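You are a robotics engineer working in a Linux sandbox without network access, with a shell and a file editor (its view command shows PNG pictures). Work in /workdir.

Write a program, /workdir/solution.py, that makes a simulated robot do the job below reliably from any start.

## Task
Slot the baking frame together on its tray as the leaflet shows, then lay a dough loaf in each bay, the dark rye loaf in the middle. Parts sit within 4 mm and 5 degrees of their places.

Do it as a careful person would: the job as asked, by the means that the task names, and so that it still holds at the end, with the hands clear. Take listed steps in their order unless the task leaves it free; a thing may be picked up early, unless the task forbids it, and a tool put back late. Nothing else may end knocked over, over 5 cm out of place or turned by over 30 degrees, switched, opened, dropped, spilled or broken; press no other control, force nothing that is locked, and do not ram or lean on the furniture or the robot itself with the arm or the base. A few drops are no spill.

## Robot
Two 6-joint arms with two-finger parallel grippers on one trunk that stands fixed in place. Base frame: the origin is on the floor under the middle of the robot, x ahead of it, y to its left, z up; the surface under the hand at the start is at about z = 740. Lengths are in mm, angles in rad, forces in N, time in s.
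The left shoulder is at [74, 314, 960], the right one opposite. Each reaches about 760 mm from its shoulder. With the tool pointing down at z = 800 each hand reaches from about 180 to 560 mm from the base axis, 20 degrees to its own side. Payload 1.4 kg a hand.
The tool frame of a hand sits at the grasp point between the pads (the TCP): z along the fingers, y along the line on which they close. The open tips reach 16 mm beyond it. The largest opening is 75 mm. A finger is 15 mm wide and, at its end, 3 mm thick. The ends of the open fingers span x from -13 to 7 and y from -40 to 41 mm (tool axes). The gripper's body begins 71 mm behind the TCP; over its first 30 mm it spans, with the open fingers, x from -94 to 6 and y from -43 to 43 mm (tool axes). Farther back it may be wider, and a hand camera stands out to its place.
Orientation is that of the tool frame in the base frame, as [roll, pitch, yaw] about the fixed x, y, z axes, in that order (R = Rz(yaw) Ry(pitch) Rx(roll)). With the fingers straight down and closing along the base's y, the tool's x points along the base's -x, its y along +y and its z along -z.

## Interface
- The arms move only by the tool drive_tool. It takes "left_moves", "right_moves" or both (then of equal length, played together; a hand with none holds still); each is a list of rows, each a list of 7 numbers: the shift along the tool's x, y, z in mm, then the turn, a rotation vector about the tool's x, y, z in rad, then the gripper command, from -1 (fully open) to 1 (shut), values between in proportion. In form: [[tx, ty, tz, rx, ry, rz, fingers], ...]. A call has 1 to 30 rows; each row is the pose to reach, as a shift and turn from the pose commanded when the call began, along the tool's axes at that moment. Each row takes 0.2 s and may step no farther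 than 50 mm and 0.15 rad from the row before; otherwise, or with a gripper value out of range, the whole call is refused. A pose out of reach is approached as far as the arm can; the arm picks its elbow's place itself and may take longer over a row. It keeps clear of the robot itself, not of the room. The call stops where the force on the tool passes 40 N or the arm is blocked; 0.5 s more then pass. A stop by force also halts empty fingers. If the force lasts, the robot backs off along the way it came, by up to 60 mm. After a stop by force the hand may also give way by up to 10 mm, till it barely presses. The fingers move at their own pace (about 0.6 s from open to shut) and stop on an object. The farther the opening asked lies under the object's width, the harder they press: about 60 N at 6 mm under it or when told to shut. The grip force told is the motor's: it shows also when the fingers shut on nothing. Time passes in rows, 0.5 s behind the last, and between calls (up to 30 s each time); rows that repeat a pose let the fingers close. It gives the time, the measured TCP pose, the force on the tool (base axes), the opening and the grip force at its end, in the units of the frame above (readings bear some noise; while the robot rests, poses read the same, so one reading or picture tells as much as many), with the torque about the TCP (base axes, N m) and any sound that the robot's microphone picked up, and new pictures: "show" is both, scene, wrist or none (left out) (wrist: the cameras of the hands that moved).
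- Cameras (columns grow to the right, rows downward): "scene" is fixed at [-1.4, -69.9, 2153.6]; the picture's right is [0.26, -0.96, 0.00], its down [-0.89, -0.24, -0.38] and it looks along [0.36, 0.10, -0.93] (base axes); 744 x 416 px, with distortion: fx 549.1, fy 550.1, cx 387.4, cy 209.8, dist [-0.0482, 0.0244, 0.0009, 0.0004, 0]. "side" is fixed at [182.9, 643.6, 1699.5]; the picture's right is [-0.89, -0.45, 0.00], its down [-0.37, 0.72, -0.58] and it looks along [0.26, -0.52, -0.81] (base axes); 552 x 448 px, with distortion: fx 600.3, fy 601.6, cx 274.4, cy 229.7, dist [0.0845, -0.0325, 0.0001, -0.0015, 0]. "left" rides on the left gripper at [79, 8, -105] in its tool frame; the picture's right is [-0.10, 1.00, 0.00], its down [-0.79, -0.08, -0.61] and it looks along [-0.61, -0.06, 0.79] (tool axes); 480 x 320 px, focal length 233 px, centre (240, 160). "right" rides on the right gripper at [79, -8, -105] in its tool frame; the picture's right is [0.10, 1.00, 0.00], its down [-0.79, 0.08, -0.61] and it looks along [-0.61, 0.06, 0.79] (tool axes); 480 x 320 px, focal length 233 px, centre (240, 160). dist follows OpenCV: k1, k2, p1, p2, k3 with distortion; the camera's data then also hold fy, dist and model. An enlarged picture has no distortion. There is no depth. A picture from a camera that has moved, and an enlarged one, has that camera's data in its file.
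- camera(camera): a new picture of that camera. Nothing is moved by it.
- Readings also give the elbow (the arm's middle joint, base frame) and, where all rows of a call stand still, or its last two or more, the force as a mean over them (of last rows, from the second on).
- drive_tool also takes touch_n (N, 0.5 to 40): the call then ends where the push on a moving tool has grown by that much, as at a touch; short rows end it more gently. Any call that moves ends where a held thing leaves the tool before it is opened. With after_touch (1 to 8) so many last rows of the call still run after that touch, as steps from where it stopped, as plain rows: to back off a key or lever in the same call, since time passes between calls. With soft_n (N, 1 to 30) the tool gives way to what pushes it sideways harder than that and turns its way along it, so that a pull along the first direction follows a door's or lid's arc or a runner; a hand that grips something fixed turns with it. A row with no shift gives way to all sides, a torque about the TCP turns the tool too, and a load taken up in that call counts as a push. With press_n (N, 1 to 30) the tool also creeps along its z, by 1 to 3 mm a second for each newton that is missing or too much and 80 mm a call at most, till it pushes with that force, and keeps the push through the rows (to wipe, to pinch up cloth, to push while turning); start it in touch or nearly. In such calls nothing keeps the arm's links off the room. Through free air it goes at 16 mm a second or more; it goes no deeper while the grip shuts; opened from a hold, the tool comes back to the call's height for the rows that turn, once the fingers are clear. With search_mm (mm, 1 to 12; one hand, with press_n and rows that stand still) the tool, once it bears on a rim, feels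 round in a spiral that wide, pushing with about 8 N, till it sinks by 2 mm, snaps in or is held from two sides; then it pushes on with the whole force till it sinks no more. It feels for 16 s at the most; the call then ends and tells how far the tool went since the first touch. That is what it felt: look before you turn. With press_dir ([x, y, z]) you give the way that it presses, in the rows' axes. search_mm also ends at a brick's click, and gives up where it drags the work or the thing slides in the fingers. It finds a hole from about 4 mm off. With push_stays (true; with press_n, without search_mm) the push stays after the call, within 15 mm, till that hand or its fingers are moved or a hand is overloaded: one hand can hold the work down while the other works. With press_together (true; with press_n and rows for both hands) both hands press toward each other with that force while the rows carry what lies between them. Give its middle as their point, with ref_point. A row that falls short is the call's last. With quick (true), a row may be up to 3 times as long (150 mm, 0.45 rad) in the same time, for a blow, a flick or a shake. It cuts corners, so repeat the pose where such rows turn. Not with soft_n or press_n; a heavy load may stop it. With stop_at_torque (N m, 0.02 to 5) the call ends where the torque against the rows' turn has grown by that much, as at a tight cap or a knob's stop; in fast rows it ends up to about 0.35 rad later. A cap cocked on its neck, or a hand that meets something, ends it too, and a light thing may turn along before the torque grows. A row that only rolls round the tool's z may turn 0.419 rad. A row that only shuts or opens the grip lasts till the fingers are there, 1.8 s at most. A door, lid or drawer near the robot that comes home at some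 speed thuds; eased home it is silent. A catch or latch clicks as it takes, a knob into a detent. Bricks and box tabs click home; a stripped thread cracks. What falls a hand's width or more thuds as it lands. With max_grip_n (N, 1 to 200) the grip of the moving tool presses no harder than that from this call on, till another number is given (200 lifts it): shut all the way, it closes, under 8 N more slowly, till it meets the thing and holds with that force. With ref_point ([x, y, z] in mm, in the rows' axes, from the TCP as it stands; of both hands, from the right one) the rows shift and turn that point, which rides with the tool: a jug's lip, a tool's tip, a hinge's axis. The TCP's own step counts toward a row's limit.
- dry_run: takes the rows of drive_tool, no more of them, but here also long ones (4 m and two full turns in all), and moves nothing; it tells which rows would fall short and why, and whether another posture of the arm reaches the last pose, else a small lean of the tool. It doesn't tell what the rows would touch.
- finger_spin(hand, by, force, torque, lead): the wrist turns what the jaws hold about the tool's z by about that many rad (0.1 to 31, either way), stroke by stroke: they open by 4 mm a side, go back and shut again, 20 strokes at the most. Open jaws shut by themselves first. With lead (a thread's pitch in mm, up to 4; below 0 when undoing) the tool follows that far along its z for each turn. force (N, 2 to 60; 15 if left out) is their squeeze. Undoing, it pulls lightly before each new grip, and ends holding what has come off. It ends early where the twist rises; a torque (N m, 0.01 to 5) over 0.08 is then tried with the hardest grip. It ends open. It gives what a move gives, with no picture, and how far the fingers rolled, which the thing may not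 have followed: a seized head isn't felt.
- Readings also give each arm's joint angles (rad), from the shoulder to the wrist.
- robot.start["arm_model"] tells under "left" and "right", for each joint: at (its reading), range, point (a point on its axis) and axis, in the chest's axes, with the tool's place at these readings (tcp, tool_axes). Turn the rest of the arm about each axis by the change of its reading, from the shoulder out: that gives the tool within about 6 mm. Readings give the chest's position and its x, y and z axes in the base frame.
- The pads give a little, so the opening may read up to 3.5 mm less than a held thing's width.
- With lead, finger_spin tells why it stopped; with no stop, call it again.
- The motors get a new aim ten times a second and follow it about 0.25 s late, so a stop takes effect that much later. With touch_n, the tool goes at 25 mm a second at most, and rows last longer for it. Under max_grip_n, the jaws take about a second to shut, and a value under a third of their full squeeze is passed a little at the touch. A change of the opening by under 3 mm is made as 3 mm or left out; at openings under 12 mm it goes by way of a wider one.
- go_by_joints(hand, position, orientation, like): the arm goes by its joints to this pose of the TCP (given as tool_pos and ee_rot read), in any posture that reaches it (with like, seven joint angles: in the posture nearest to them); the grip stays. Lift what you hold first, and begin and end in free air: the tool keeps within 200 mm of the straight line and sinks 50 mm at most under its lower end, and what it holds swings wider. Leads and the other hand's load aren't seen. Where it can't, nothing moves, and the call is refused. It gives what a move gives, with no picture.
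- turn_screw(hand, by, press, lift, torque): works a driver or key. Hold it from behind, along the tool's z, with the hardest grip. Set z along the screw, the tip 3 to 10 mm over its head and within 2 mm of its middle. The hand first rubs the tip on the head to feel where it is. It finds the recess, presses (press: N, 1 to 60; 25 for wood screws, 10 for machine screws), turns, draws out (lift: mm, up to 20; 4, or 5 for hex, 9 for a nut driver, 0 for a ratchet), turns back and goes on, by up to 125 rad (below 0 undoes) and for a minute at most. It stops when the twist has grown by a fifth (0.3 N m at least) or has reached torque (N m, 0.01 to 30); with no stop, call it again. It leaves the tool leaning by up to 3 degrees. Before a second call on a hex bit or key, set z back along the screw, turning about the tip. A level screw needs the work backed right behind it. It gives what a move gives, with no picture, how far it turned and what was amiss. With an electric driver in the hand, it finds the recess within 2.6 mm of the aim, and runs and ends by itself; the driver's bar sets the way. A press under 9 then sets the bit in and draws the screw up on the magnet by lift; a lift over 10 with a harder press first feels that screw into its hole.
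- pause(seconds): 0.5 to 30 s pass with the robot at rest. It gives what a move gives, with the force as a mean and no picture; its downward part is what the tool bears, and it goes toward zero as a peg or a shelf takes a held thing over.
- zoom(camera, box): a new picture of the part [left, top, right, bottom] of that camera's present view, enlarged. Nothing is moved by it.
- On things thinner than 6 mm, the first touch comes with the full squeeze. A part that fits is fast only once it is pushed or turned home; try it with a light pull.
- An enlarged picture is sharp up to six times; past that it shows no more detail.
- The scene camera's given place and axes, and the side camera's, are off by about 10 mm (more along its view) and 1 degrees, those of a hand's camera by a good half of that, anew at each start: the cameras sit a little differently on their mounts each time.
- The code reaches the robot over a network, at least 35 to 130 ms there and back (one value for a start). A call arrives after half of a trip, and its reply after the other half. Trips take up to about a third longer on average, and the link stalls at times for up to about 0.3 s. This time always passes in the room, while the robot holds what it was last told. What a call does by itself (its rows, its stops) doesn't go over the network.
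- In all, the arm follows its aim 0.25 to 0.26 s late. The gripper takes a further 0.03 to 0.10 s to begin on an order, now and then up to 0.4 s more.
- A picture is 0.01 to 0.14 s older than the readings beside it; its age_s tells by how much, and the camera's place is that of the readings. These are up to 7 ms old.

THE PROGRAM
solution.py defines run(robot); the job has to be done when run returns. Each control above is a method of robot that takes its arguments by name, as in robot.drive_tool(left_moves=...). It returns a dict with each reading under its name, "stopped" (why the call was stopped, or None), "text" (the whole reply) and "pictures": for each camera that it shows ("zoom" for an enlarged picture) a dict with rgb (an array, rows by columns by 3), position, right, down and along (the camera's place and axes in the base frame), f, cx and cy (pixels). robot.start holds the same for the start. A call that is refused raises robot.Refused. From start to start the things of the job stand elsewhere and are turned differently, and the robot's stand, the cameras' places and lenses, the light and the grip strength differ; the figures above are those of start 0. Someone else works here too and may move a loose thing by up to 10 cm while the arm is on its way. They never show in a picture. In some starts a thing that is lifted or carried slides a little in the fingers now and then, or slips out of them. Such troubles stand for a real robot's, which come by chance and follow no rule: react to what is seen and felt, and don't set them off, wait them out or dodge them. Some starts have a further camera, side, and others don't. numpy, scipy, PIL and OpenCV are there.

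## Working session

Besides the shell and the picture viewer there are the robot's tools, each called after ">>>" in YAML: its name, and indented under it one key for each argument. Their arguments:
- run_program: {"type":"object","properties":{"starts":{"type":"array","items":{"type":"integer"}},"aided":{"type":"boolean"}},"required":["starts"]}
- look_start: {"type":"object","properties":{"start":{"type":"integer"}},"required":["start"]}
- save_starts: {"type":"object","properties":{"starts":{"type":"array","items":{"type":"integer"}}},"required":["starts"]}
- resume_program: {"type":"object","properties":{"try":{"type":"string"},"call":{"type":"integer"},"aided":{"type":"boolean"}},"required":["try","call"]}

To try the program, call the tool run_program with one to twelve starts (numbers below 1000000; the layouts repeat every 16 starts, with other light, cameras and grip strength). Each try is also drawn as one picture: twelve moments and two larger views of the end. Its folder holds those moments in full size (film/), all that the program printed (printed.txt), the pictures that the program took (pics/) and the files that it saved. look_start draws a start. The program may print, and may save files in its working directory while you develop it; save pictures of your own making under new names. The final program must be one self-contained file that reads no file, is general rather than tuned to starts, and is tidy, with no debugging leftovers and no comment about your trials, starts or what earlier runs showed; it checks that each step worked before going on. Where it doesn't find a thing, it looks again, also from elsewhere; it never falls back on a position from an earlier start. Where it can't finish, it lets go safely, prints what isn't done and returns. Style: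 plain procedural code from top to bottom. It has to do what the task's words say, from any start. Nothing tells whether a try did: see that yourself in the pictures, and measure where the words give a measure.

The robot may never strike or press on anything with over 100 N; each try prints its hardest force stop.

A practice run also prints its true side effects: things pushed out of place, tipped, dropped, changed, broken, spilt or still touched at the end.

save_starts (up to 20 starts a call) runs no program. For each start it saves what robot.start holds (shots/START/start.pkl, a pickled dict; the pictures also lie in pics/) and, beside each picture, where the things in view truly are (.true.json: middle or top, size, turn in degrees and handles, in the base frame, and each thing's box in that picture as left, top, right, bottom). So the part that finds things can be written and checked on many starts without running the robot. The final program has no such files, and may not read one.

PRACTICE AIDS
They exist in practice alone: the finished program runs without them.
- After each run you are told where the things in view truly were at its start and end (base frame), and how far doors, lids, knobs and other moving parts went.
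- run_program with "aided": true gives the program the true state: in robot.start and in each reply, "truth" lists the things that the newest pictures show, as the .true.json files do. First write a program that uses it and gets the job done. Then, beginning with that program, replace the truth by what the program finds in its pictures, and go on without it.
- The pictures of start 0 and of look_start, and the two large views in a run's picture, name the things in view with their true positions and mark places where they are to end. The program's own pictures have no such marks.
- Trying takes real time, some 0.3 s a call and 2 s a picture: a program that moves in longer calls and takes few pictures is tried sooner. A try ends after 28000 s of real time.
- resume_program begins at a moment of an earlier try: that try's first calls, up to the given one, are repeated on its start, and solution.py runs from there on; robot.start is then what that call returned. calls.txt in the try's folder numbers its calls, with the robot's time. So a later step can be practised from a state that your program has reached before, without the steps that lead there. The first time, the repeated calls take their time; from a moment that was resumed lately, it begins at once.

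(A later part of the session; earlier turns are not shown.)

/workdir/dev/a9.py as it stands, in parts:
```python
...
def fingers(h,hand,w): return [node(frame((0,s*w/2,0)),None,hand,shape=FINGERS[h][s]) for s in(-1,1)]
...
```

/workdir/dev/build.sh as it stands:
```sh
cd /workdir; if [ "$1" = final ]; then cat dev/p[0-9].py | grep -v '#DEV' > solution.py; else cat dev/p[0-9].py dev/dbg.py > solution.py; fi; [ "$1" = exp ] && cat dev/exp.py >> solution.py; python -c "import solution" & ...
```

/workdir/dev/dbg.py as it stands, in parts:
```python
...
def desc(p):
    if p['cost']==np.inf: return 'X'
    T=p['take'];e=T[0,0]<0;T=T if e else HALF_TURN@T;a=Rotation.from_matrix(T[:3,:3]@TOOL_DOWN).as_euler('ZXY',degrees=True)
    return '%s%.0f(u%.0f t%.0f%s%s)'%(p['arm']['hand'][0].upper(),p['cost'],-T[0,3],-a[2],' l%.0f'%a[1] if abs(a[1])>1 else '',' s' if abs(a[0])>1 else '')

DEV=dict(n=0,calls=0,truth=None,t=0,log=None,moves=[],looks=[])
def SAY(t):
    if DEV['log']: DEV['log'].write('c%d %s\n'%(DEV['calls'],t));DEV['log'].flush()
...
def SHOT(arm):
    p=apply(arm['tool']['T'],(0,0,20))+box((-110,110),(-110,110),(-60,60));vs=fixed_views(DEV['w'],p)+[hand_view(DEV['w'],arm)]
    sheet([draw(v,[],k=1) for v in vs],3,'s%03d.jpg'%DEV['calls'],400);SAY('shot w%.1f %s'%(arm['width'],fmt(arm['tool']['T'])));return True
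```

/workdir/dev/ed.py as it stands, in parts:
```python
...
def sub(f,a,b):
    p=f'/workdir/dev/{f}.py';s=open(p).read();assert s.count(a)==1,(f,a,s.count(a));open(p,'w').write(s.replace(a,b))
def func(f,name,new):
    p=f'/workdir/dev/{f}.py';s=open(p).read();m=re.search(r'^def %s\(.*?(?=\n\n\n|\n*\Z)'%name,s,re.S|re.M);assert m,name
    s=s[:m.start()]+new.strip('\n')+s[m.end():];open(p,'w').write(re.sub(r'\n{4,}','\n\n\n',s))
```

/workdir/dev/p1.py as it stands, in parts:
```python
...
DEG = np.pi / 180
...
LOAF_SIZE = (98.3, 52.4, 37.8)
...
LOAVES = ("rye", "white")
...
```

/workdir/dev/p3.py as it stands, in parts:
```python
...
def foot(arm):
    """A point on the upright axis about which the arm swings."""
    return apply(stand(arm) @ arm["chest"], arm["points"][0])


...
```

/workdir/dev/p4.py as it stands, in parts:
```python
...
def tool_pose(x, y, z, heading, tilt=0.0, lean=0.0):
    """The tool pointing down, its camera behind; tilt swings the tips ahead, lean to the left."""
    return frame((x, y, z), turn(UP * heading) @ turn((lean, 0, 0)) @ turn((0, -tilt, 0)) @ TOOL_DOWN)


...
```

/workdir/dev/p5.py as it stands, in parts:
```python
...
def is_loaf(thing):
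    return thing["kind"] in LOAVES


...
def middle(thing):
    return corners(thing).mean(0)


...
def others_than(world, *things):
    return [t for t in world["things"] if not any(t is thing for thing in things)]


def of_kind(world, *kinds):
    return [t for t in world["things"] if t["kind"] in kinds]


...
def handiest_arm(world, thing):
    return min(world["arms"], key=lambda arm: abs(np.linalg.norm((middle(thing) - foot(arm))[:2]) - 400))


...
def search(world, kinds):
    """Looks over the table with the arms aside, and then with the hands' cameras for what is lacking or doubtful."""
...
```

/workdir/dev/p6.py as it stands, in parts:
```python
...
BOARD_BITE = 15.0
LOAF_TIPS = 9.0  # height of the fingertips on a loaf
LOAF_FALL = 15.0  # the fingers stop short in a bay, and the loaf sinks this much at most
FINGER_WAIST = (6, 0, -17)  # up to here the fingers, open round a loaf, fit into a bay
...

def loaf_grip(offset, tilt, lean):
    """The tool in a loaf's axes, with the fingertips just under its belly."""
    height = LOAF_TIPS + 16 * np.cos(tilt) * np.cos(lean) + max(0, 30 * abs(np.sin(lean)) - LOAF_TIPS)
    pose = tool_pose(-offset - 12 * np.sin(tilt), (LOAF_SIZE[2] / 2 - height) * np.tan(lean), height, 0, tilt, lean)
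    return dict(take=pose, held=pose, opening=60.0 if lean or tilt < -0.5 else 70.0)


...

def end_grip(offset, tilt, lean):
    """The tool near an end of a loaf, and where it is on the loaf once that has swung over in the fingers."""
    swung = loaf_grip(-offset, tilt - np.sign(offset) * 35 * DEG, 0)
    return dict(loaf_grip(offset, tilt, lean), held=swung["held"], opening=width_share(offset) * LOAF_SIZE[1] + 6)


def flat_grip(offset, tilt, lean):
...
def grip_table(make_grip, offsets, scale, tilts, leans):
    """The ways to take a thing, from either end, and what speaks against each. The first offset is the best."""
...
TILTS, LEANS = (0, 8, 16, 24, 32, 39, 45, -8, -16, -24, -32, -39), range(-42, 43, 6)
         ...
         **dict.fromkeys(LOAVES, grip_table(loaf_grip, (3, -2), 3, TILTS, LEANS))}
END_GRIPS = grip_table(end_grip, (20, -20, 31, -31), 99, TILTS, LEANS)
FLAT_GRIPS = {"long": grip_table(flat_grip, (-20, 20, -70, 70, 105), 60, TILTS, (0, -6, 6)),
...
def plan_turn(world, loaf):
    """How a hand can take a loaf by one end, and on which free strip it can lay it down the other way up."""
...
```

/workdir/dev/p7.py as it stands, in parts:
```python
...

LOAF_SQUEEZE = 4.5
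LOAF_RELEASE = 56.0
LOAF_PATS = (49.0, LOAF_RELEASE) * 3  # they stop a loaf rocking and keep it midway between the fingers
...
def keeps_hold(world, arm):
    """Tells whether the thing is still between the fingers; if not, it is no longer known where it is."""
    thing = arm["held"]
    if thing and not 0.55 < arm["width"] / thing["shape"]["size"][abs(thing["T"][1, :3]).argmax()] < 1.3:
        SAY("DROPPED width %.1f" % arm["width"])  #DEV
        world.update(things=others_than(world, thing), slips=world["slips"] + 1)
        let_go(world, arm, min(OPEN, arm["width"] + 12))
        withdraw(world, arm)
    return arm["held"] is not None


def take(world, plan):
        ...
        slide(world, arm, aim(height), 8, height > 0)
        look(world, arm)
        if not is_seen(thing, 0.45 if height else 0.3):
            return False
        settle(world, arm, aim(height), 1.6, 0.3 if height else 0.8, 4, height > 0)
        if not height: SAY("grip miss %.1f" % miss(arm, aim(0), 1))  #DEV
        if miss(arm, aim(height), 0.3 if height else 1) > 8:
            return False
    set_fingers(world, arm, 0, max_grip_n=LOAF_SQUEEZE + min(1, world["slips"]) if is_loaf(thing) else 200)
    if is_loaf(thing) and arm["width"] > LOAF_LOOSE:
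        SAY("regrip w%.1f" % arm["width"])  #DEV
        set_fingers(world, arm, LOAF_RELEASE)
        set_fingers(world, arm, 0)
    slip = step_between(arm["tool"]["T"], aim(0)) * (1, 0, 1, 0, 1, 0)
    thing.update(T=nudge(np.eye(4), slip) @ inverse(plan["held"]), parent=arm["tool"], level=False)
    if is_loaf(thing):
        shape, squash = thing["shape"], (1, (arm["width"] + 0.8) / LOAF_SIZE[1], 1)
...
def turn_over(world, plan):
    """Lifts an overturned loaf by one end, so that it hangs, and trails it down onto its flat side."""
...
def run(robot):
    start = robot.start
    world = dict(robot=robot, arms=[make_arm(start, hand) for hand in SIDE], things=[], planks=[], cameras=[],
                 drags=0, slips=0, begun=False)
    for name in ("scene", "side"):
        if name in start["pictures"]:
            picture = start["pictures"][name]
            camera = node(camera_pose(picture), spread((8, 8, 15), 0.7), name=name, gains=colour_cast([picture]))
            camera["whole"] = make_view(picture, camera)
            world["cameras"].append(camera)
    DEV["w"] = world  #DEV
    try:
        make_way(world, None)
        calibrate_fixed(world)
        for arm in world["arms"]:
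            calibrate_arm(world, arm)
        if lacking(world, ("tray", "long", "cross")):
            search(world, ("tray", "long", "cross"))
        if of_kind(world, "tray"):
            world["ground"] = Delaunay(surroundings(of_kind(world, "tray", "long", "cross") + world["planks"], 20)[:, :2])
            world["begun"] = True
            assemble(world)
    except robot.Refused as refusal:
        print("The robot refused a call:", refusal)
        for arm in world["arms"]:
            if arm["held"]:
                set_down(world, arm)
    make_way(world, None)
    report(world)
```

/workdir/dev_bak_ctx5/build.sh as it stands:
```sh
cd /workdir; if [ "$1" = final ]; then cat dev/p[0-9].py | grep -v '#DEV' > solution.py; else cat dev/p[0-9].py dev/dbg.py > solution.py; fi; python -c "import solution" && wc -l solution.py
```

```bash
cd /workdir && cat dev/p4*.py
```

```text
# ---------------------------------------------------------------- arm motion

def raised(T, height):
    return frame(UP * height) @ T


def backed(tool, height):
    """The tool drawn back along its fingers till it is that much higher."""
    return tool @ frame(UP * height / min(tool[2, 2], -0.5))


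def tool_pose(x, y, z, heading, tilt=0.0, lean=0.0):
    """The tool pointing down, its camera behind; tilt swings the tips ahead, lean to the left."""
    return frame((x, y, z), turn(UP * heading) @ turn((lean, 0, 0)) @ turn((0, -tilt, 0)) @ TOOL_DOWN)


def take_readings(arm, reply):
    angles = read_angles(arm, reply)
    arm["error_cov"][TOOL_ERROR, TOOL_ERROR] += spread(0.4, 0.08) * min(1, 0.1 + 3 * abs(angles - arm["angles"]).max())
    arm["way"] = np.where(abs(angles - arm["angles"]) > 0.002, np.sign(angles - arm["angles"]), arm["way"])
    arm.update(angles=angles, width=reply[arm["hand"] + "_grip_width"])
    expect_tool(arm)
    NOTE(arm, reply)  #DEV


def anchor(world, arm):
    """Commands the pose that the arm has, so that the rows which follow start from a known command."""
    T = links(arm, arm["angles"])[0]
    try:
        reply = world["robot"].go_by_joints(hand=arm["hand"], position=T[:3, 3].tolist(),
                                            orientation=Rotation.from_matrix(T[:3, :3]).as_euler("xyz").tolist(),
                                            like=np.insert(arm["angles"] * arm["signs"] + SQUARE, 2, 0).tolist())
    except world["robot"].Refused:
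        return
    arm.update(command=arm["angles"], anchored=True)
    take_readings(arm, reply)


def drive(world, arm, moves, **options):
    """One call of drive_tool. Tells whether it ran to its end; if not, both arms forget their commands."""
    reply = world["robot"].drive_tool(**{arm["hand"] + "_moves": moves}, **options)
    take_readings(arm, reply)
    if reply["stopped"]: SAY("STOPPED " + reply["stopped"][:75])  #DEV
    if "out of reach" in reply["text"]: SAY("SHORT " + reply["text"].split("out of reach")[1][36:].split("\n")[0])  #DEV
    trailing = abs(arm["command"] - arm["angles"]).max()
    if not reply["stopped"] and "out of reach" not in reply["text"] and trailing < 0.12:
        return True
    for halted in world["arms"]:
        take_readings(halted, reply)
        halted.update(command=halted["angles"], anchored=False)
    return False


def send(world, arm, commands):
    """Drives through a list of joint commands. Tells whether the arm went through all of them."""
    rows = [arm["command"]]
    for command in commands:
        step = step_between(links(arm, rows[-1])[0], links(arm, command)[0])
        count = 1 + int(max(np.linalg.norm(step[:3]) / 40, np.linalg.norm(step[3:]) / 0.12))
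        rows += list(np.linspace(rows[-1], command, count + 1)[1:])
    fingers = float(1 - 2 * arm["opening"] / OPEN)
    for first in range(1, len(rows), 30):
        origin, batch = links(arm, arm["command"])[0], rows[first:first + 30]
        arm["command"] = batch[-1]
        if not drive(world, arm, [[*step_between(origin, links(arm, c)[0]).tolist(), fingers] for c in batch]):
            return False
    return True


def lead(arm, angles, way):
    """The command that brings the joints, turning that way, to these angles against friction and weight."""
    T, points, axes = links(arm, angles)
    extra = abs(joint_loads(T, points, axes)) - USUAL_LOAD
    command = angles + arm["sag"] + SAG_GROWTH * extra + way * (arm["band"] + BAND_GROWTH * extra)
    if arm["held"]:
        command -= WEIGHT[arm["held"]["kind"]] * levers(apply(T, key_points(arm).mean(0)), points, axes) / STIFFNESS
    return np.clip(command, arm["limits"][:, 0] + 0.005, arm["limits"][:, 1] - 0.005)


def follow(world, arm, path, free=True):
    """Goes through a list of joint angles. Where the way is free, it learns how far the joints trail."""
    first = last = arm["angles"]
    way, commands = np.zeros(6), []
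    for angles in path:
        way = np.where(abs(angles - last) > 1e-4, np.sign(angles - last), way)
        if not commands:
            commands.append(lead(arm, last, 0.8 * way))
        commands.append(lead(arm, angles, way))
        last = angles
    done = send(world, arm, commands + commands[-1:] * 2)
    if done and free and abs(last - arm["angles"]).max() < 0.025:
        short = np.clip(last - arm["angles"], -0.01, 0.01)
        short *= np.where(abs(arm["angles"] - first) < 0.002, 0.5, 0.25)
        arm["band"] = np.clip(arm["band"] + short * way, 0.4 * DEAD_BAND, 1.8 * DEAD_BAND)
        arm["sag"] = np.clip(arm["sag"] + short * abs(way), SAG - DEAD_BAND, SAG + DEAD_BAND)
    return done


def eased(length, pace):
    """Shares of a way of that length, row by row, with a gentle start and end."""
    t = np.linspace(0, 1, 2 + int(1.5 * length / pace))[1:]
    return t * t * (3 - 2 * t)


def nearest_angles(arm, pose):
    """Like angles_for, but a pose at the limit of the arm's reach is moved toward the shoulder or away from it."""
    angles, room = angles_for(arm, pose)
    if room > 0.04:
        return angles, room
    outward = unit((pose[:3, 3] - foot(arm)) * (1, 1, 0))
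    read = pose @ inverse(true_pose(arm, angles)) @ links(arm, angles)[0]
    angles, rooms = solve_angles(arm, np.array([frame(d * outward) for d in sorted(range(-50, 51), key=abs)]) @ read)
    best = np.minimum(rooms, 0.04).argmax()
    return angles[best], rooms[best]


def slide(world, arm, pose, pace=12, free=True):
    """Moves the tool to the pose in a straight line."""
    start = true_pose(arm, arm["angles"])
    step = step_between(start, pose)
    length = max(np.linalg.norm(step[:3]), 250 * np.linalg.norm(step[3:]))
    path = [nearest_angles(arm, nudge(start, share * step))[0] for share in eased(length, pace)]
    return follow(world, arm, path, free)


def dip(world, arm, pose):
    """Lowers the held thing's foot a little way with the elbow at rest, whose jerks would throw it off its line."""
    T, points, axes = links(arm, arm["angles"])
    point = arm["held"]["T"][:3, 3]
    rates = joint_rates(frame(apply(T, point)), points, axes) * np.outer((1, 1, 1, 20, 20, 20), (1, 1, 0, 1, 1, 1))
    shift = apply(pose, point) - apply(arm["tool"]["T"], point)
    step = np.linalg.pinv(rates)[:, :3] @ shift
    return follow(world, arm, [arm["angles"] + share * step for share in eased(np.linalg.norm(shift), 4)], free=False)


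def key_points(arm, scale=1.0):
    """In the tool's axes, the corners of what it holds, scaled about its middle, or else of its fingertips."""
    if not arm["held"]:
        return box((-20, 7), (-arm["opening"] / 2, arm["opening"] / 2), (-10, 16))
    points = corners(arm["held"], arm["held"]["T"])
    return points.mean(0) + scale * (points - points.mean(0))


def aim_points(arm):
    """The points by which the tool is steered. A loaf's place matters more than its turn."""
    return key_points(arm, 0.5 if arm["held"] and is_loaf(arm["held"]) else 1.0)


def miss(arm, pose, upward=0.3):
    """How far the aim points are from where this pose has them; upward is the weight of their height."""
    points = aim_points(arm)
    return np.linalg.norm((apply(pose, points) - apply(arm["tool"]["T"], points)) * (1, 1, upward), axis=1).max()


def settle(world, arm, pose, within, upward=0.3, tries=7, free=True):
    """Nudges joints until the readings put the tool at the pose. The big joints move in jerks, so they are spared.

    Tells whether it is near the pose; from farther off it doesn't try, as something must be in the way.
    """
    choices = np.array(list(itertools.product((0, 1), repeat=6)))[1:]
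    for attempt in range(tries):
        expect_tool(arm)
        if not within * (1 + 0.12 * attempt) < miss(arm, pose, upward) < 10:
            break
        T, points, axes = links(arm, arm["angles"])
        keys = aim_points(arm)
        rates = (np.cross(axes, apply(T, keys)[:, None] - points) * (1, 1, upward)).swapaxes(1, 2).reshape(-1, 6)
        wanted = ((apply(pose, keys) - apply(arm["tool"]["T"], keys)) * (1, 1, upward)).ravel()
        steps = np.array([np.linalg.solve(A.T @ A + 900 * np.eye(6), A.T @ wanted) for A in rates * choices[:, None]])
        costs = np.sum((steps @ rates.T - wanted) ** 2, 1) + choices @ np.sum((rates * STEP_SCATTER) ** 2, 0)
        if not follow(world, arm, [arm["angles"] + steps[costs.argmin()]], free):
            return False
    return miss(arm, pose, upward) < 10


def work_top(world):
    return max([FRAME_TOP] + [corners(t)[:, 2].max() for t in world["things"] if not t["parent"]])


def hand_points(arm, pose):
    """The corners of the hand and its load."""
    return apply(pose, np.vstack([key_points(arm), gripper_blocks(arm["width"]).reshape(-1, 3), HAND_CAMERA]))


def over_beam(arm, pose):
    """How far the hand's points lie behind the beam's front, within its ends and under its top."""
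    x, y, z = apply(inverse(beam(arm)["T"]), hand_points(arm, pose)).T
    front, end, top = corners(beam(arm), np.eye(4)).max(0)
    return front - x, end - abs(y), top - z


def keep_clear(world, arm, pose):
    """The pose, moved so that the hand and its load pass over the work and round the arm's foot and the beam."""
    pose = raised(pose, max(0, work_top(world) + (48 if arm["held"] else 28) - hand_points(arm, pose)[:, 2].min()))
    outward = unit((pose[:3, 3] - foot(arm)) * (1, 1, 0))
    ahead, aside = np.array([outward, np.cross(UP, outward)]) @ (hand_points(arm, pose) - foot(arm)).T
    pose = frame(outward * max(0, ((95 - ahead) * ramp(abs(aside), 110, 50)).max())) @ pose
    behind, within, under = over_beam(arm, pose)
    push = (behind + 22) * ramp(within, -45, -20) * ramp(under, -55, -30)
    return frame((max(0, push.max()), 0, 0)) @ pose


def rise(world, arm):
    """Lifts the hand and its load clear of the work, after drawing them from under the beam. Tells whether it did."""
    behind, within, under = over_beam(arm, arm["tool"]["T"])
    caught = (behind > -6) & (within > -6) & (under > 0)
    if caught.any():
        ways = [(behind[caught].max() + 14, 0, 7), (0, SIDE[arm["hand"]] * (within[caught].max() + 14), 7)]
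        if not slide(world, arm, frame(min(ways, key=np.linalg.norm)) @ arm["tool"]["T"], 5, free=False) and arm["held"]:
            return False
    for _ in range(3):
        pose = keep_clear(world, arm, arm["tool"]["T"])
        if miss(arm, pose, 1) < 9:
            return True
        if not slide(world, arm, pose, free=False) and arm["held"]:
            return False
    return miss(arm, keep_clear(world, arm, arm["tool"]["T"]), 1) < 22


def travel(world, arm, pose, opening=None):
    """Rises and goes across to the pose, or to above it, with the fingers taking a new opening."""
    for _ in range(1 if arm["held"] else 3):
        if not rise(world, arm):
            return False
        if not arm["anchored"]:
            anchor(world, arm)
        arm["opening"] = opening or arm["opening"]
        first, last = arm["angles"], nearest_angles(arm, keep_clear(world, arm, pose))[0]
        start, end = true_pose(arm, first)[:3, 3], true_pose(arm, last)[:3, 3]
        path = []
        for share in eased(max(np.linalg.norm(end - start), 250 * abs(last - first).max()), 32):
            curved = true_pose(arm, first + share * (last - first))
            straight = frame(start + share * (end - start), curved[:3, :3])
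            angles, room = nearest_angles(arm, keep_clear(world, arm, straight))
            path.append(angles if room > 0 else nearest_angles(arm, keep_clear(world, arm, curved))[0])
        if follow(world, arm, path):
            return True
    return False


def set_fingers(world, arm, *openings, **options):
    """Takes the fingers through these openings with the arm at rest."""
    moves = []
    for before, opening in zip((arm["width"],) + openings, openings):
        moves += [[0.0] * 6 + [float(1 - 2 * opening / OPEN)]] * min(7, 3 + int(abs(opening - before) / 8))
    arm["opening"] = openings[-1]
    drive(world, arm, moves, **options)


def park(world, arm):
    """Takes the arm aside, out of the other arm's way and of the fixed cameras' view."""
    side = SIDE[arm["hand"]]
    pose = tool_pose(170, side * 540, TABLE + 230, side * 40 * DEG)
    if miss(arm, pose) > 40:
        travel(world, arm, pose)
```

```bash
cd /workdir && cat dev/ed.py && grep -n "WEIGHT" dev/p[13].py && cat dev/p5*.py
```

```text
import re
def sub(f,a,b):
    p=f'/workdir/dev/{f}.py';s=open(p).read();assert s.count(a)==1,(f,a,s.count(a));open(p,'w').write(s.replace(a,b))
def func(f,name,new):
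    p=f'/workdir/dev/{f}.py';s=open(p).read();m=re.search(r'^def %s\(.*?(?=\n\n\n|\n*\Z)'%name,s,re.S|re.M);assert m,name
    s=s[:m.start()]+new.strip('\n')+s[m.end():];open(p,'w').write(re.sub(r'\n{4,}','\n\n\n',s))
dev/p1.py:28:WEIGHT = {"long": 1.15, "cross": 0.65, "rye": 1.2, "white": 1.2}


# ---------------------------------------------------------------- finding things

CELL = 2.5
GRID = np.stack(np.meshgrid(np.arange(60, 860, CELL), np.arange(-680, 680, CELL), indexing="ij"), -1)
UNSEEN = 0.4


def is_loaf(thing):
    return thing["kind"] in LOAVES


def corners(thing, T=None):
    a, b, h = thing["shape"]["size"]
    return apply(placed(thing) if T is None else T, box((-a / 2, a / 2), (-b / 2, b / 2), (0, h)))


def middle(thing):
    return corners(thing).mean(0)


def distance_to(thing, points):
    """Distance of points from the thing's box; below zero inside it."""
    half = thing["shape"]["size"] / 2
    beyond = abs(apply(inverse(placed(thing)), points) - UP * half[2]) - half
    return np.linalg.norm(np.maximum(beyond, 0), axis=-1) + np.minimum(beyond.max(-1), 0)


def resting_cov(thing, shift, angle, lift=0.1, tilt=0.1):
    """How unsure the pose of a resting thing is: along the table and about the upright, and out of that."""
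    R = np.kron(np.eye(2), placed(thing)[:3, :3])
    return R.T @ spread((shift, shift, lift), (tilt, tilt, angle)) @ R


def evidence_for(view, colour, known):
    """From 0 to 1, how much each pixel looks like that colour; UNSEEN behind the robot and the known things."""
    image = cv2.GaussianBlur(view["image"], (0, 0), 0.8)
    warm, yellow, light = warmth(image), yellowness(image), brightness(image)
    light = light - np.percentile(light, 75)
    evidence = {"wood": ramp(warm, 0.25, 0.42) * ramp(yellow, 0.01, 0.05),
                "white": ramp(yellow, 0.03, 0.07) * ramp(warm, 0.48, 0.38),
                "rye": ramp(warm, 0.22, 0.38) * ramp(yellow, 0.03, -0.02) * ramp(light, -0.1, -0.45),
                "tray": ramp(light, -0.3, -0.7) * ramp(warm, 0.25, 0.1),
                "plank": ramp(warm, 0.12, 0.28) * ramp(yellow, 0.08, 0.04)}[colour].astype(np.float32)
    for block in view["screens"] + [corners(t) for t in known if t["kind"] != "tray"]:
        pixels, depth = project(view, block)
        if depth.min() > 10:
            cv2.fillConvexPoly(evidence, cv2.convexHull(np.round(pixels).astype(np.int32)), UNSEEN)
    return evidence


def from_above(view, image, z):
    """The picture as a map of the level z."""
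    pixels, depth = project(view, np.dstack([GRID, np.full(GRID.shape[:2], z)]))
    pixels[depth < 25] = -9
    return cv2.remap(image, pixels.astype(np.float32), None, cv2.INTER_LINEAR, borderValue=UNSEEN)


def grain(view, z):
    """The direction of the edges in a map of the level z, as cosine and sine of twice their normal's angle."""
    red = np.log(cv2.GaussianBlur(view["image"], (0, 0), 0.8)[..., 0] + 12)
    gx, gy = np.gradient(from_above(view, red, z))
    power = gx ** 2 + gy ** 2 + 0.025 ** 2
    return (gx ** 2 - gy ** 2) / power, 2 * gx * gy / power


def guesses(view, kind, roll, floor, known, count=5):
    """Scored poses at which such a thing, rolled about its length and resting at that height, fits the picture."""
    shape = SHAPES[kind]
    rolled = frame(R=turn((roll, 0, 0))) @ frame(-UP * shape["size"][2] / 2)
    a, b, h = abs(rolled[:3, :3] @ shape["size"]) / 2
    loaf = kind in LOAVES
    centre = floor + h + (PLANK_SIZE[2] / 2 if loaf else 0)
    evidence = evidence_for(view, shape["colour"], known)
    footprint = np.min([from_above(view, evidence, centre + s * h * (0.4 if loaf else 0.9)) for s in (-1, 1)], 0)
    edges = grain(view, centre) if loaf else ()
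    steps = np.arange(-int((a + b + 14) / CELL), int((a + b + 14) / CELL) + 1) * CELL
    x, y = np.meshgrid(steps, steps, indexing="ij")
    yaws = np.arange(0, np.pi, 0.2 if loaf else 4 / a)
    scores = []
    for yaw in yaws:
        u, v = abs(x * np.cos(yaw) + y * np.sin(yaw)), abs(y * np.cos(yaw) - x * np.sin(yaw))
        beyond = np.hypot(np.maximum(u - a + b, 0), v) - b if loaf else np.maximum(u - a, v - b)
        inside, ring = beyond < 0, (beyond > 2) & (beyond < 12)
        sides, ends = ring & (u < 0.9 * a), ring & (v < b)
        score = cv2.filter2D(footprint, -1, inside / inside.sum() - 0.35 * sides / sides.sum() - 0.25 * ends / ends.sum())
        if loaf:
            rim, normal = abs(beyond) < 2.5, np.arctan2(*np.gradient(beyond)[::-1])
            score *= 0.6 + sum(cv2.filter2D(e, -1, f(2 * normal) * rim / rim.sum()) for e, f in zip(edges, (np.cos, np.sin)))
        scores.append(score)
    best, which = np.max(scores, 0), np.argmax(scores, 0)
    peaks = np.argwhere((best >= cv2.dilate(best, np.ones((9, 9)))) & (best > 0.33))
    peaks = sorted(map(tuple, peaks), key=lambda p: -best[p])[:count]
    return [node(upright(*GRID[p], centre, yaws[which[p]]) @ rolled, None, kind=kind, shape=shape, score=best[p],
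                 view=view, eye=placed(view["camera"])[:3, 3]) for p in peaks]


def overlaps(thing, others):
    length = thing["shape"]["size"][0]
    spine = middle(thing) + np.outer(np.linspace(-0.45, 0.45, 20) * length, placed(thing)[:3, 0])
    return any(np.mean(distance_to(other, spine) < 2) > 0.35 for other in others if not {"tray", "plank"} & {other["kind"], thing["kind"]})


def is_cut_off(board):
    """Whether a board reaches the border of its picture, so that its length doesn't show."""
    ends = middle(board) + np.outer((-1, 1), placed(board)[:3, 0]) * (board["shape"]["size"][0] / 2 + 12)
    return not in_picture(board["view"], project(board["view"], ends)[0]).all()


def detect(views, kind, known, fallen=False):
    """The clearest thing of that kind that the views show apart from the known things, or None."""
    rolls = (0, np.pi / 2, -np.pi / 2) if fallen and kind in LENGTH else (0,)
    floors = (TABLE, FRAME_TOP) if fallen and kind != "tray" else (TABLE,)
    ranked = [g for view, roll, floor in itertools.product(views, rolls, floors)
              for g in guesses(view, kind, roll, floor, known)
              if floor == TABLE or any(distance_to(t, middle(g)) < 70 for t in known if t["kind"] in LENGTH)]
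    best, record = None, 1.15
    for thing in sorted((g for g in ranked if not (kind in LENGTH and is_cut_off(g))), key=lambda g: -g["score"])[:12]:
        if thing["score"] + 0.88 < record or overlaps(thing, known):
            continue
        loose = (5, 9) if is_loaf(thing) else (6, 10) if abs(thing["T"][2, 2]) < 0.5 else (0.1, 0.1)
        thing["cov"] = resting_cov(thing, 3, 5 if is_loaf(thing) else 2, *loose)
        fit([thing.pop("view")], [thing], [thing], known, coarse=[thing])
        CAND.append(thing)  #DEV
        if thing["matched"] > max(0.45, record - thing["score"]) and not overlaps(thing, known):
            best, record = thing, thing["matched"] + thing["score"]
    return best


# ---------------------------------------------------------------- looking

PARTS = {"tray": 1, "long": 2, "cross": 4, "rye": 1, "white": 2}
LOOSE_MOUNT = spread((12, 12, 20), 1.0)
QUARTERS = (box((170, 740), (-330, 560), (TABLE, TABLE + HEIGHT)), box((110, 790), (-620, -60), (TABLE, TABLE + HEIGHT)))


def screens(world, own=None):
    """The robot's blocks; of the arm whose camera looks, only its fingers and palm."""
    blocks = [corners(beam(world["arms"][0]))]
    for arm in world["arms"]:
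        blocks += arm_blocks(arm)[:9 if arm is own else None]
    return blocks


def hand_view(world, arm):
    expect_tool(arm)
    picture = world["robot"].camera(camera=arm["hand"])["pictures"][arm["hand"]]
    return make_view(picture, arm["camera"], screens(world, arm))


def fixed_views(world, points, cameras=None):
    """An enlarged picture of the room round these points from each fixed camera."""
    views = []
    for camera in cameras or world["cameras"]:
        size = np.array(camera["whole"]["image"].shape[1::-1])
        pixels = project(camera["whole"], points)[0]
        low, high = np.clip(pixels.min(0), 0, size), np.clip(pixels.max(0), 0, size)
        if (high - low).min() > 20:
            reply = world["robot"].zoom(camera=camera["name"], box=[int(v) for v in (*low, *high)])
            views.append(make_view(reply["pictures"]["zoom"], camera, screens(world)))
    return views


def surroundings(things, margin=30):
    return (np.vstack([corners(t) for t in things])[:, None] + box((-margin, margin), (-margin, margin), (0,))).reshape(-1, 3)


def others_than(world, *things):
    return [t for t in world["things"] if not any(t is thing for thing in things)]


def of_kind(world, *kinds):
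    return [t for t in world["things"] if t["kind"] in kinds]


def leeway(thing, scale):
    """The covariance of a thing that may have moved by about that many mm, as the fingers or its support let it."""
    if thing["parent"]:
        turns = (0.15, 1.6 * scale, 0.5 * scale) if is_loaf(thing) else (0.15, scale, 0.15)
        return spread((1.5 * scale, 0.2, scale), turns)
    if thing["kind"] == "tray":
        return resting_cov(thing, 0.45 * scale ** 2, 0.2 * scale, 0.02, 0.01)
    if thing.get("level"):
        return resting_cov(thing, scale, (2 if is_loaf(thing) else 0.5) * scale, 0.02, 0.02)
    if is_loaf(thing):
        return spread(1.3 * scale, (4 * scale, 2 * scale, 2 * scale))
    return resting_cov(thing, scale, 0.5 * scale, 0.6 * scale, 0.6 * scale)


def floor_at(world, points):
    """The height of the table, the tray's floor or the plank under these points."""
    flat = np.asarray(points) * (1, 1, 0) + UP * (TABLE + 1)
    supports = [(t, TRAY_FLOOR) for t in of_kind(world, "tray")] + [(t, PLANK_SIZE[2]) for t in world["planks"]]
    return flat[..., 2] - 1 + sum(height * (distance_to(t, flat) < 0) for t, height in supports)


def is_over_tray(world, thing):
    return floor_at(world, middle(thing)) == TABLE + TRAY_FLOOR


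def set_level(world, thing):
    """Puts a board that was seen all but flat on the table or the tray exactly on it, and a loaf on the tray too."""
    floor, T = floor_at(world, middle(thing)), thing["T"]
    if is_loaf(thing):
        near = is_over_tray(world, thing) and abs(middle(thing)[2] - LOAF_SIZE[2] / 2 - floor) < 9
    else:
        near = thing["kind"] != "tray" and abs(corners(thing)[::2, 2] - floor).max() < 8
    thing["level"] = bool(near) and not thing["parent"] and not thing["overturned"]
    if thing["level"]:
        thing["T"] = upright(*apply(T, 0.6 * thing["shape"]["size"][2] * UP)[:2], floor, yaw_of(T))


def fitness(thing):
    return thing["found"] - 0.5 * thing["shown"]


def follow_thing(world, views, thing, scale):
    """Finds a thing again that may have moved by a few times that many mm. In doubt, each view leads a search."""
    others, trials = others_than(world, thing), []
    swings = (0, 0.8, -0.8) if is_loaf(thing) and thing["parent"] else (0,)
    for leading, swing in itertools.product([views, []] + [[view] for view in views], swings):
        trial = dict(thing, T=about(np.eye(3)[1], 10 * UP, swing) @ thing["T"], cov=leeway(thing, scale))
        if leading:
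            fit(leading, [trial], [trial], others, coarse=[trial])
        if leading is not views:
            fit(views, [trial], [trial], others)
        trials.append(trial)
        if trial["found"] >= 0.75 * trial["shown"]:
            break
    thing.update(max(trials, key=fitness))
    set_level(world, thing)


def look(world, arm, around=(), moved=()):
    """Corrects the hand's pose and the things' by new pictures. Things that may have moved are sought widely.

    The fixed cameras join in where things to look around are given; over the tray, the second is tuned to the first.
    """
    views = (fixed_views(world, surroundings(around)) if around else []) + ([hand_view(world, arm)] if arm else [])
    tools = [arm["tool"]] if arm else []
    tuned = world["cameras"][1:] if any(t["kind"] == "tray" for t in around) else []
    before = [t["T"] for t in world["things"]]
    for thing in moved:
        follow_thing(world, views, thing, 3)
    for thing in world["things"]:
        half_hidden = is_loaf(thing) and thing["parent"] and placed(thing)[2, 3] < FRAME_TOP - 25
        thing["cov"] = leeway(thing, 0.01 if half_hidden else 0.6)
    unsure = [t for t in tools if np.trace(t["cov"][:3, :3]) > 8]
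    cov = fit(views, world["things"], tools + world["things"] + tuned, coarse=unsure)
    for thing, T in zip(world["things"], before):
        if thing["matched"] < 0.35:
            thing["T"] = T
    for camera in tuned:
        camera["cov"] = np.linalg.inv(0.7 * np.linalg.inv(cov[-6:, -6:]) + 0.3 * np.linalg.inv(LOOSE_MOUNT))
    LOOKED(world, arm, views, moved)  #DEV
    if arm and views[-1]["found"] > 0.5 * views[-1]["shown"]:
        learn_errors(arm, cov[:6, :6])
    return views


def is_seen(thing, share=0.55):
    return thing["matched"] > share and thing["found"] > 0.7 * share * thing["shown"]


def lacking(world, kinds):
    return [kind for kind in kinds if len(of_kind(world, kind)) < PARTS[kind]]


def add_things(world, views, kinds):
    """Adds what the views show of the things of those kinds that are not known yet."""
    for kind in kinds:
        while lacking(world, (kind,)) and (thing := detect(views, kind, world["things"], world["begun"])):
            thing.update(doubtful=world["begun"] and kind != "tray", overturned=False)
            world["things"].append(thing)
            set_level(world, thing)
            SAY("found %s %.2f %.2f %s" % (kind, thing["score"], thing["matched"], fmt(thing["T"])))  #DEV


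def find_plank(world, views):
    plank = detect(views, "plank", world["things"])
    if plank:
        world["planks"] = [plank]


def calibrate_fixed(world):
    """Finds the things in the fixed cameras' pictures, and puts those cameras right by them."""
    views, cameras = [], []
    for camera in world["cameras"]:
        own = fixed_views(world, QUARTERS[0], [camera]) + fixed_views(world, QUARTERS[1], [camera])
        solid = of_kind(world, "tray", "long", "cross")
        if solid:
            camera["cov"] = LOOSE_MOUNT
            fit(own, solid, [camera], coarse=[camera])
            if sum(v["found"] for v in own) < 0.35 * sum(v["shown"] for v in own) + 100:
                continue
        add_things(world, own, ("tray", "long", "cross"))
        views, cameras = views + own, cameras + [camera]
        for thing in world["things"]:
            thing["cov"] = resting_cov(thing, 15, 3, 0.02, 0.02)
        fit(views, world["things"], cameras + world["things"])
    world["cameras"] = cameras
    add_things(world, views, LOAVES)
    find_plank(world, views)
    LOOKED(world, None, views, world["things"])  #DEV


def calibrate_mount(arm, pictures):
    """Puts the hand's camera right by the open fingers in its pictures. Tells whether both were clear."""
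    fingers = [node(frame((0, side * OPEN / 2, 0)), None, arm["tool"], shape=finger_shape(side, SIDE[arm["hand"]]))
               for side in (-1, 1)]
    fit([make_view(p, arm["camera"]) for p in pictures], fingers, [arm["camera"]], coarse=[arm["camera"]])
    return min(f["matched"] for f in fingers) > 0.7


def lookout(arm, point, heading, tilt):
    """The reachable pose nearest to one from which the hand's camera sees the point clear of the fingers."""
    heading += np.arctan2(*(point - foot(arm))[[1, 0]])
    place = point - (30 + 200 * np.tan(tilt)) * np.array([np.cos(heading), np.sin(heading), 0])
    out = unit((place - foot(arm)) * (1, 1, 0))
    for shift in sorted(range(-400, 250, 20), key=abs):
        pose = tool_pose(*(place + shift * out)[:2], TABLE + 170, heading, tilt)
        if solve_angles(arm, pose)[1] > 0.1:
            break
    return pose


def peek(world, arm, point, heading=0.0, things=()):
    """The hand's view of a point; at one near the robot it looks back from the front, past the beam."""
    tilt = np.interp(np.linalg.norm((point - foot(arm))[:2]), (190, 300, 600), (-25, 3, 15)) * DEG
    make_way(world, arm)
    travel(world, arm, lookout(arm, point, heading, tilt), OPEN)
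    return dict(look(world, arm, things, things)[-1], camera=node(placed(arm["camera"]), None))


def make_way(world, arm):
    for other in world["arms"]:
        if other is not arm:
            park(world, other)


def calibrate_arm(world, arm):
    """Learns the errors of the hand's camera and of the arm by looking at the work in several postures."""
    make_way(world, arm)
    side, pictures = SIDE[arm["hand"]], [world["robot"].start["pictures"][arm["hand"]]]
    tray = middle(of_kind(world, "tray")[0]) if of_kind(world, "tray") else WORK_MIDDLE
    mounted = False
    for shift, heading, tilt in (((40, 120), 0, 12), ((90, 60), -50, 10), ((40, 180), 35, 0), ((0, -20), 0, 25)):
        travel(world, arm, lookout(arm, tray + (shift[0], side * shift[1], 0), side * heading * DEG, tilt * DEG))
        if not mounted:
            pictures.append(world["robot"].camera(camera=arm["hand"])["pictures"][arm["hand"]])
            arm["camera"]["gains"] = colour_cast(pictures)
            mounted = calibrate_mount(arm, pictures)
        look(world, arm)
    look(world, arm, of_kind(world, "tray"), of_kind(world, "tray"))


def refresh(world, views):
    """Follows the things that these views don't show where they were, and adds those that are lacking."""
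    for thing in world["things"]:
        thing["cov"] = leeway(thing, 0.6)
    if world["things"]:
        fit(views, world["things"], world["things"])
    for thing in [t for t in world["things"] if not t["parent"] and t["shown"] > 30 and not is_seen(t)]:
        follow_thing(world, views, thing, 4)
        thing["doubtful"] = thing["kind"] != "tray"
        if not is_seen(thing):
            SAY("lost %s %.2f %d/%d" % (thing["kind"], thing["matched"], thing["found"], thing["shown"]))  #DEV
            world["things"] = others_than(world, thing)
    add_things(world, views, PARTS)


def likely_pose(views, thing, known, seed):
    """The pose of a thing's middle, near the line along which it was seen, at which all views show its colour."""
    rng = np.random.default_rng(seed)
    size, ray = thing["shape"]["size"], thing["eye"] - middle(thing)
    body = box(*(np.linspace(-1, 1, n) for n in (7, 2, 3))) * size * (0.33 if is_loaf(thing) else 0.46)
    maps = [evidence_for(view, thing["shape"]["colour"], known) for view in views]
    heights = rng.uniform(TABLE, FRAME_TOP + 40, 100) - middle(thing)[2]
    best = np.c_[middle(thing) + np.outer(heights / ray[2], ray), np.tile((yaw_of(thing["T"]), 0, 0), (100, 1))]
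    for width in (1, 0.5, 0.35, 0.25, 0.15, 0.08):
        scatter = width * np.array([16, 16, 12, 0.5, 0.35, 0 if is_loaf(thing) else 1.2])
        trials = best[rng.integers(len(best), size=3000)] + scatter * rng.normal(size=(3000, 6))
        points = body @ Rotation.from_euler("ZYX", trials[:, 3:]).as_matrix().swapaxes(1, 2) + trials[:, None, :3]
        score = -np.mean(points[..., 2] < TABLE - 3, 1) * len(views)
        for view, evidence in zip(views, maps):
            pixels = project(view, points)[0]
            score += np.where(in_picture(view, pixels), read_pixels(evidence, pixels), UNSEEN).mean(1)
        best = trials[np.argsort(-score)[:40]]
    return frame(best[0, :3], Rotation.from_euler("ZYX", best[0, 3:]).as_matrix())


def locate(views, thing, known):
    """Finds how a thing lies that may have fallen any way up."""
    half, fits = frame(UP * thing["shape"]["size"][2] / 2), []
    poses = [thing["T"] @ half] + [likely_pose(views, thing, known, seed) for seed in range(8)]
    for T, roll in itertools.product(poses, (0,) if is_loaf(thing) else (0, np.pi)):
        pivot = node(T @ frame(R=turn((roll, 0, 0))), spread(6, (3, 10, 8) if is_loaf(thing) else (14, 5, 4)))
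        trial = dict(thing, T=inverse(half), parent=pivot)
        fit(views, [trial], [pivot], known, coarse=[pivot])
        fits.append(dict(trial, T=placed(trial), parent=None, doubtful=False))
        CAND.append(fits[-1])  #DEV
    thing.update(max(fits, key=fitness))


def handiest_arm(world, thing):
    return min(world["arms"], key=lambda arm: abs(np.linalg.norm((middle(thing) - foot(arm))[:2]) - 400))


def examine(world, thing):
    """Looks from several sides at a thing that may have fallen. Forgets it if it isn't there.

    An overturned loaf has its belly higher, so it shows as one that hovers over its support.
    """
    arm = handiest_arm(world, thing)
    make_way(world, None)
    find_plank(world, overview(world))
    world["things"] = others_than(world, thing)
    views = fixed_views(world, surroundings([thing], 70))
    views += [peek(world, arm, middle(thing), heading * DEG) for heading in (-35, 35)]
    locate(views, thing, world["things"])
    fit(views, [thing], [thing], world["things"], reaches=(2,)); LOOKED(world, None, views, [thing])  #DEV
    SAY("examined %s %d/%d %s" % (thing["kind"], thing["found"], thing["shown"], fmt(thing["T"])))  #DEV
    if is_loaf(thing):
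        crust = apply(stance(thing), thing["shape"]["hull"])
        thing["overturned"] = 3.8 < (crust[:, 2] - floor_at(world, crust)).min() % HEIGHT < 17 and abs(thing["T"][2, 0]) < 0.25
        SAY("hover %.1f" % (crust[:, 2] - floor_at(world, crust)).min())  #DEV
    if is_seen(thing):
        world["things"].append(thing)
        set_level(world, thing)


def doubt_things(world):
    """Marks the parts that the last pictures didn't show as they are thought to lie."""
    for thing in of_kind(world, *LENGTH, *LOAVES):
        thing["doubtful"] |= thing["worst"] < 0.45


def overview(world):
    return fixed_views(world, QUARTERS[0]) + fixed_views(world, QUARTERS[1])


def search(world, kinds):
    """Looks over the table with the arms aside, and then with the hands' cameras for what is lacking or doubtful."""
    make_way(world, None)
    refresh(world, overview(world))
    stations = (170, 460), (300, 420), (250, 180), (450, 380), (430, 60), (620, 330), (620, 60), (400, 600)
    for arm, (x, y) in itertools.product(world["arms"][::-1 if kinds[-1] in LOAVES else 1], stations):
        if lacking(world, kinds):
            add_things(world, [peek(world, arm, np.array([x, SIDE[arm["hand"]] * y, TABLE]))], kinds)
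    for _ in range(2):
        for thing in [t for t in world["things"] if t["doubtful"]]:
            examine(world, thing)
            doubt_things(world)


def look_again(world, thing):
    thing["doubtful"] = True
    search(world, ("tray", thing["kind"]))
```

```bash
cd /workdir && cat > /tmp/e1.py <<'EOF'
exec(open('/workdir/dev/ed.py').read())
sub('p7','LOAF_SQUEEZE = 4.5\n','')
sub('p6','LOAF_TIPS = 9.0','LOAF_SQUEEZE = 5.0  # N; dough keeps a dent from about 7 N on\nLOAF_TIPS = 9.0')
sub('p7','max_grip_n=LOAF_SQUEEZE + min(1, world["slips"]) if is_loaf(thing) else 200)','max_grip_n=float(plan.get("squeeze", 200)))')
sub('p7','world.update(things=others_than(world, thing), slips=world["slips"] + 1)','world["things"] = others_than(world, thing)')
sub('p7','drags=0, slips=0, begun=False','drags=0, turns=0, begun=False')
func('p6','loaf_grip','''
def loaf_grip(offset, tilt, lean, tips=LOAF_TIPS):
    """The tool in a loaf's axes, with the fingertips just under its belly."""
    height = tips + 16 * np.cos(tilt) * np.cos(lean) + max(0, 30 * abs(np.sin(lean)) - tips)
    pose = tool_pose(-offset - 12 * np.sin(tilt), (LOAF_SIZE[2] / 2 - height) * np.tan(lean), height, 0, tilt, lean)
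    return dict(take=pose, held=pose, opening=60.0 if lean or tilt < -0.5 else 70.0, squeeze=LOAF_SQUEEZE)
''')
func('p6','end_grip','''
def end_grip(offset, tilt, lean):
    """A light grip near an end of a loaf, and where the tool is on the loaf once that has swung over in the fingers."""
    swung = loaf_grip(-offset, tilt - np.sign(offset) * 35 * DEG, 0, 12)
    return dict(loaf_grip(offset, tilt, lean, END_TIPS), held=swung["held"], opening=58.0, squeeze=END_SQUEEZE)
''')
sub('p6','LOAF_FALL = 15.0','END_TIPS, END_SQUEEZE = 12, 3.5\nLOAF_FALL = 15.0')
sub('p6','(20, -20, 31, -31)','(22, -22)')
EOF
python /tmp/e1.py && cp dev/exp.py dev/exp_wrongbay.py && cat > dev/exp.py <<'EOF'
# experiment: flip loaves and flip them back, several grips
SETS=[(22,12,3.5),(26,15,3.5),(22,15,2.5),(26,15,2.5),(29,16,3.5)]
def use(k):
    global END_GRIPS,END_TIPS,END_SQUEEZE
    o,END_TIPS,END_SQUEEZE=k;END_GRIPS=grip_table(end_grip,(o,-o),99,TILTS,LEANS)
_follow=follow
def follow(world,arm,path,free=True):
    if sys._getframe(1).f_code.co_name=='turn_over' and DEV.get('shoot'): SHOT(arm)
    return _follow(world,arm,path,free)
def assemble(world):
    n=int(abs(middle(of_kind(world,'tray')[0])[0]))
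    for i in range(12):
        search(world,('tray','white'))
        ov=[t for t in of_kind(world,*LOAVES) if t['overturned']]
        if ov: t=ov[0];k=SETS[n%len(SETS)];n+=1
        else: t=min(of_kind(world,LOAVES[i//2%2]),key=lambda t:abs(np.hypot(*(middle(t)-foot(handiest_arm(world,t)))[:2])-400));k=(24,10,3.0)
        use(k);DEV['shoot']=bool(ov);p=plan_turn(world,t);SAY('== %s %s %s'%('BACK' if ov else 'FLIP',str(k).replace(' ',''),desc(p)))
        if p['cost']<np.inf: turn_over(world,p)
        for a in world['arms']: a['failed']=[]
EOF
sh dev/build.sh exp
```

```text
2273 solution.py
```

>>> run_program:
  starts: [5]
  aided: true

```text
start 5: the program ran to its end; ended at 621 s after 337 calls; force stops 0; side effects: none; picture: runs/030_start5/film.png
truly, at the start (base frame, mm): frame baking tray middle [415.0, -20.0, 748.0], turned -88.0 degrees; long frame side middle [549.0, -43.0, 767.0], turned -87.0 degrees; long frame side middle [629.0, -21.0, 767.0], turned -95.0 degrees; frame cross board middle [447.0, 189.0, 767.0], turned 6.0 degrees; frame cross board middle [392.0, 237.0, 767.0], turned 6.0 degrees; frame cross board middle [350.0, 284.0, 767.0], turned -6.0 degrees; frame cross board middle [588.0, 318.0, 767.0], turned 6.0 degrees; rye dough loaf middle [273.0, -378.0, 771.0], turned -68.0 degrees; white dough loaf middle [367.0, -387.0, 771.0], turned -60.0 degrees; white dough loaf middle [538.0, -321.0, 771.0], turned 61.0 degrees; floured loaf board middle [408.0, -358.0, 746.0], turned -72.0 degrees
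truly, at the end (base frame, mm): frame baking tray middle [415.0, -20.0, 748.0], turned -88.0 degrees; long frame side middle [549.0, -43.0, 767.0], turned -87.0 degrees; long frame side middle [629.0, -21.0, 767.0], turned -95.0 degrees; frame cross board middle [447.0, 189.0, 767.0], turned 6.0 degrees; frame cross board middle [392.0, 237.0, 767.0], turned 6.0 degrees; frame cross board middle [350.0, 284.0, 767.0], turned -6.0 degrees; frame cross board middle [588.0, 318.0, 767.0], turned 6.0 degrees; rye dough loaf middle [374.0, -371.0, 771.0], turned -132.0 degrees; white dough loaf middle [532.0, -469.0, 759.0], turned -143.0 degrees; white dough loaf middle [538.0, -321.0, 771.0], turned 61.0 degrees; floured loaf board middle [408.0, -358.0, 746.0], turned -72.0 degrees
Not in place: the long side -64 mm from the tray's middle; the long side +64 mm from the tray's middle; the cross board -132 mm from the tray's middle; the cross board -44 mm from the tray's middle; the cross board +44 mm from the tray's middle; the cross board +132 mm from the tray's middle; the white loaf +88 mm from the tray's middle; the rye loaf +0 mm from the tray's middle; the white loaf -88 mm from the tray's middle.
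calls 337 real 578
```

```bash
cd /workdir && cat > dev/fl.sh <<'EOF'
for r in "$@"; do echo $r; grep -E '==|hover|DROPPED|STOPPED|SHORT' /workdir/runs/$r/log.txt | sed 's/stopped in row.*limit at/F/' | awk '/==/{printf "\n"} {printf "%s;", substr($0,1,60)}' | sed 's/;c[0-9]* /; /g'; echo; done
EOF
sh dev/fl.sh 030_start5; ls runs/030_start5/s*.jpg
```

```text
030_start5

c40 == FLIP (24,10,3.0) X;
c44 == FLIP (24,10,3.0) X;
c48 == FLIP (24,10,3.0) R1(u26 t8); hover 6.3;
c95 == BACK (22,12,3.5) R1(u-22 t-0); hover -1.8;
c146 == FLIP (24,10,3.0) X;
c150 == FLIP (24,10,3.0) X;
c154 == FLIP (24,10,3.0) R0(u-24 t-0); STOPPED stopped in row 14 (right hand): the held thing ; DROPPED width 8.4; hover 4.8; hover -3.1;
c198 == BACK (26,15,3.5) R1(u-26 t-0); STOPPED stopped in row 18 (right hand): the held thing ; DROPPED width 23.0; hover -1.6;
c238 == FLIP (24,10,3.0) R1(u24 t-0); hover 5.3;
c288 == BACK (22,15,2.5) R1(u24 t8); hover -6.8;
c333 == FLIP (24,10,3.0) X;
c337 == FLIP (24,10,3.0) X;
runs/030_start5/s111.jpg
runs/030_start5/s214.jpg
runs/030_start5/s305.jpg
```

```bash
cd /workdir && python -c "
import cv2,numpy as np
ims=[cv2.imread(f'runs/030_start5/s{c}.jpg') for c in (111,214,305)]
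o=np.vstack(ims);cv2.imwrite('v/a.png',cv2.resize(o,None,fx=.8,fy=.8,interpolation=cv2.INTER_AREA))"
```

```text
(no output)
```

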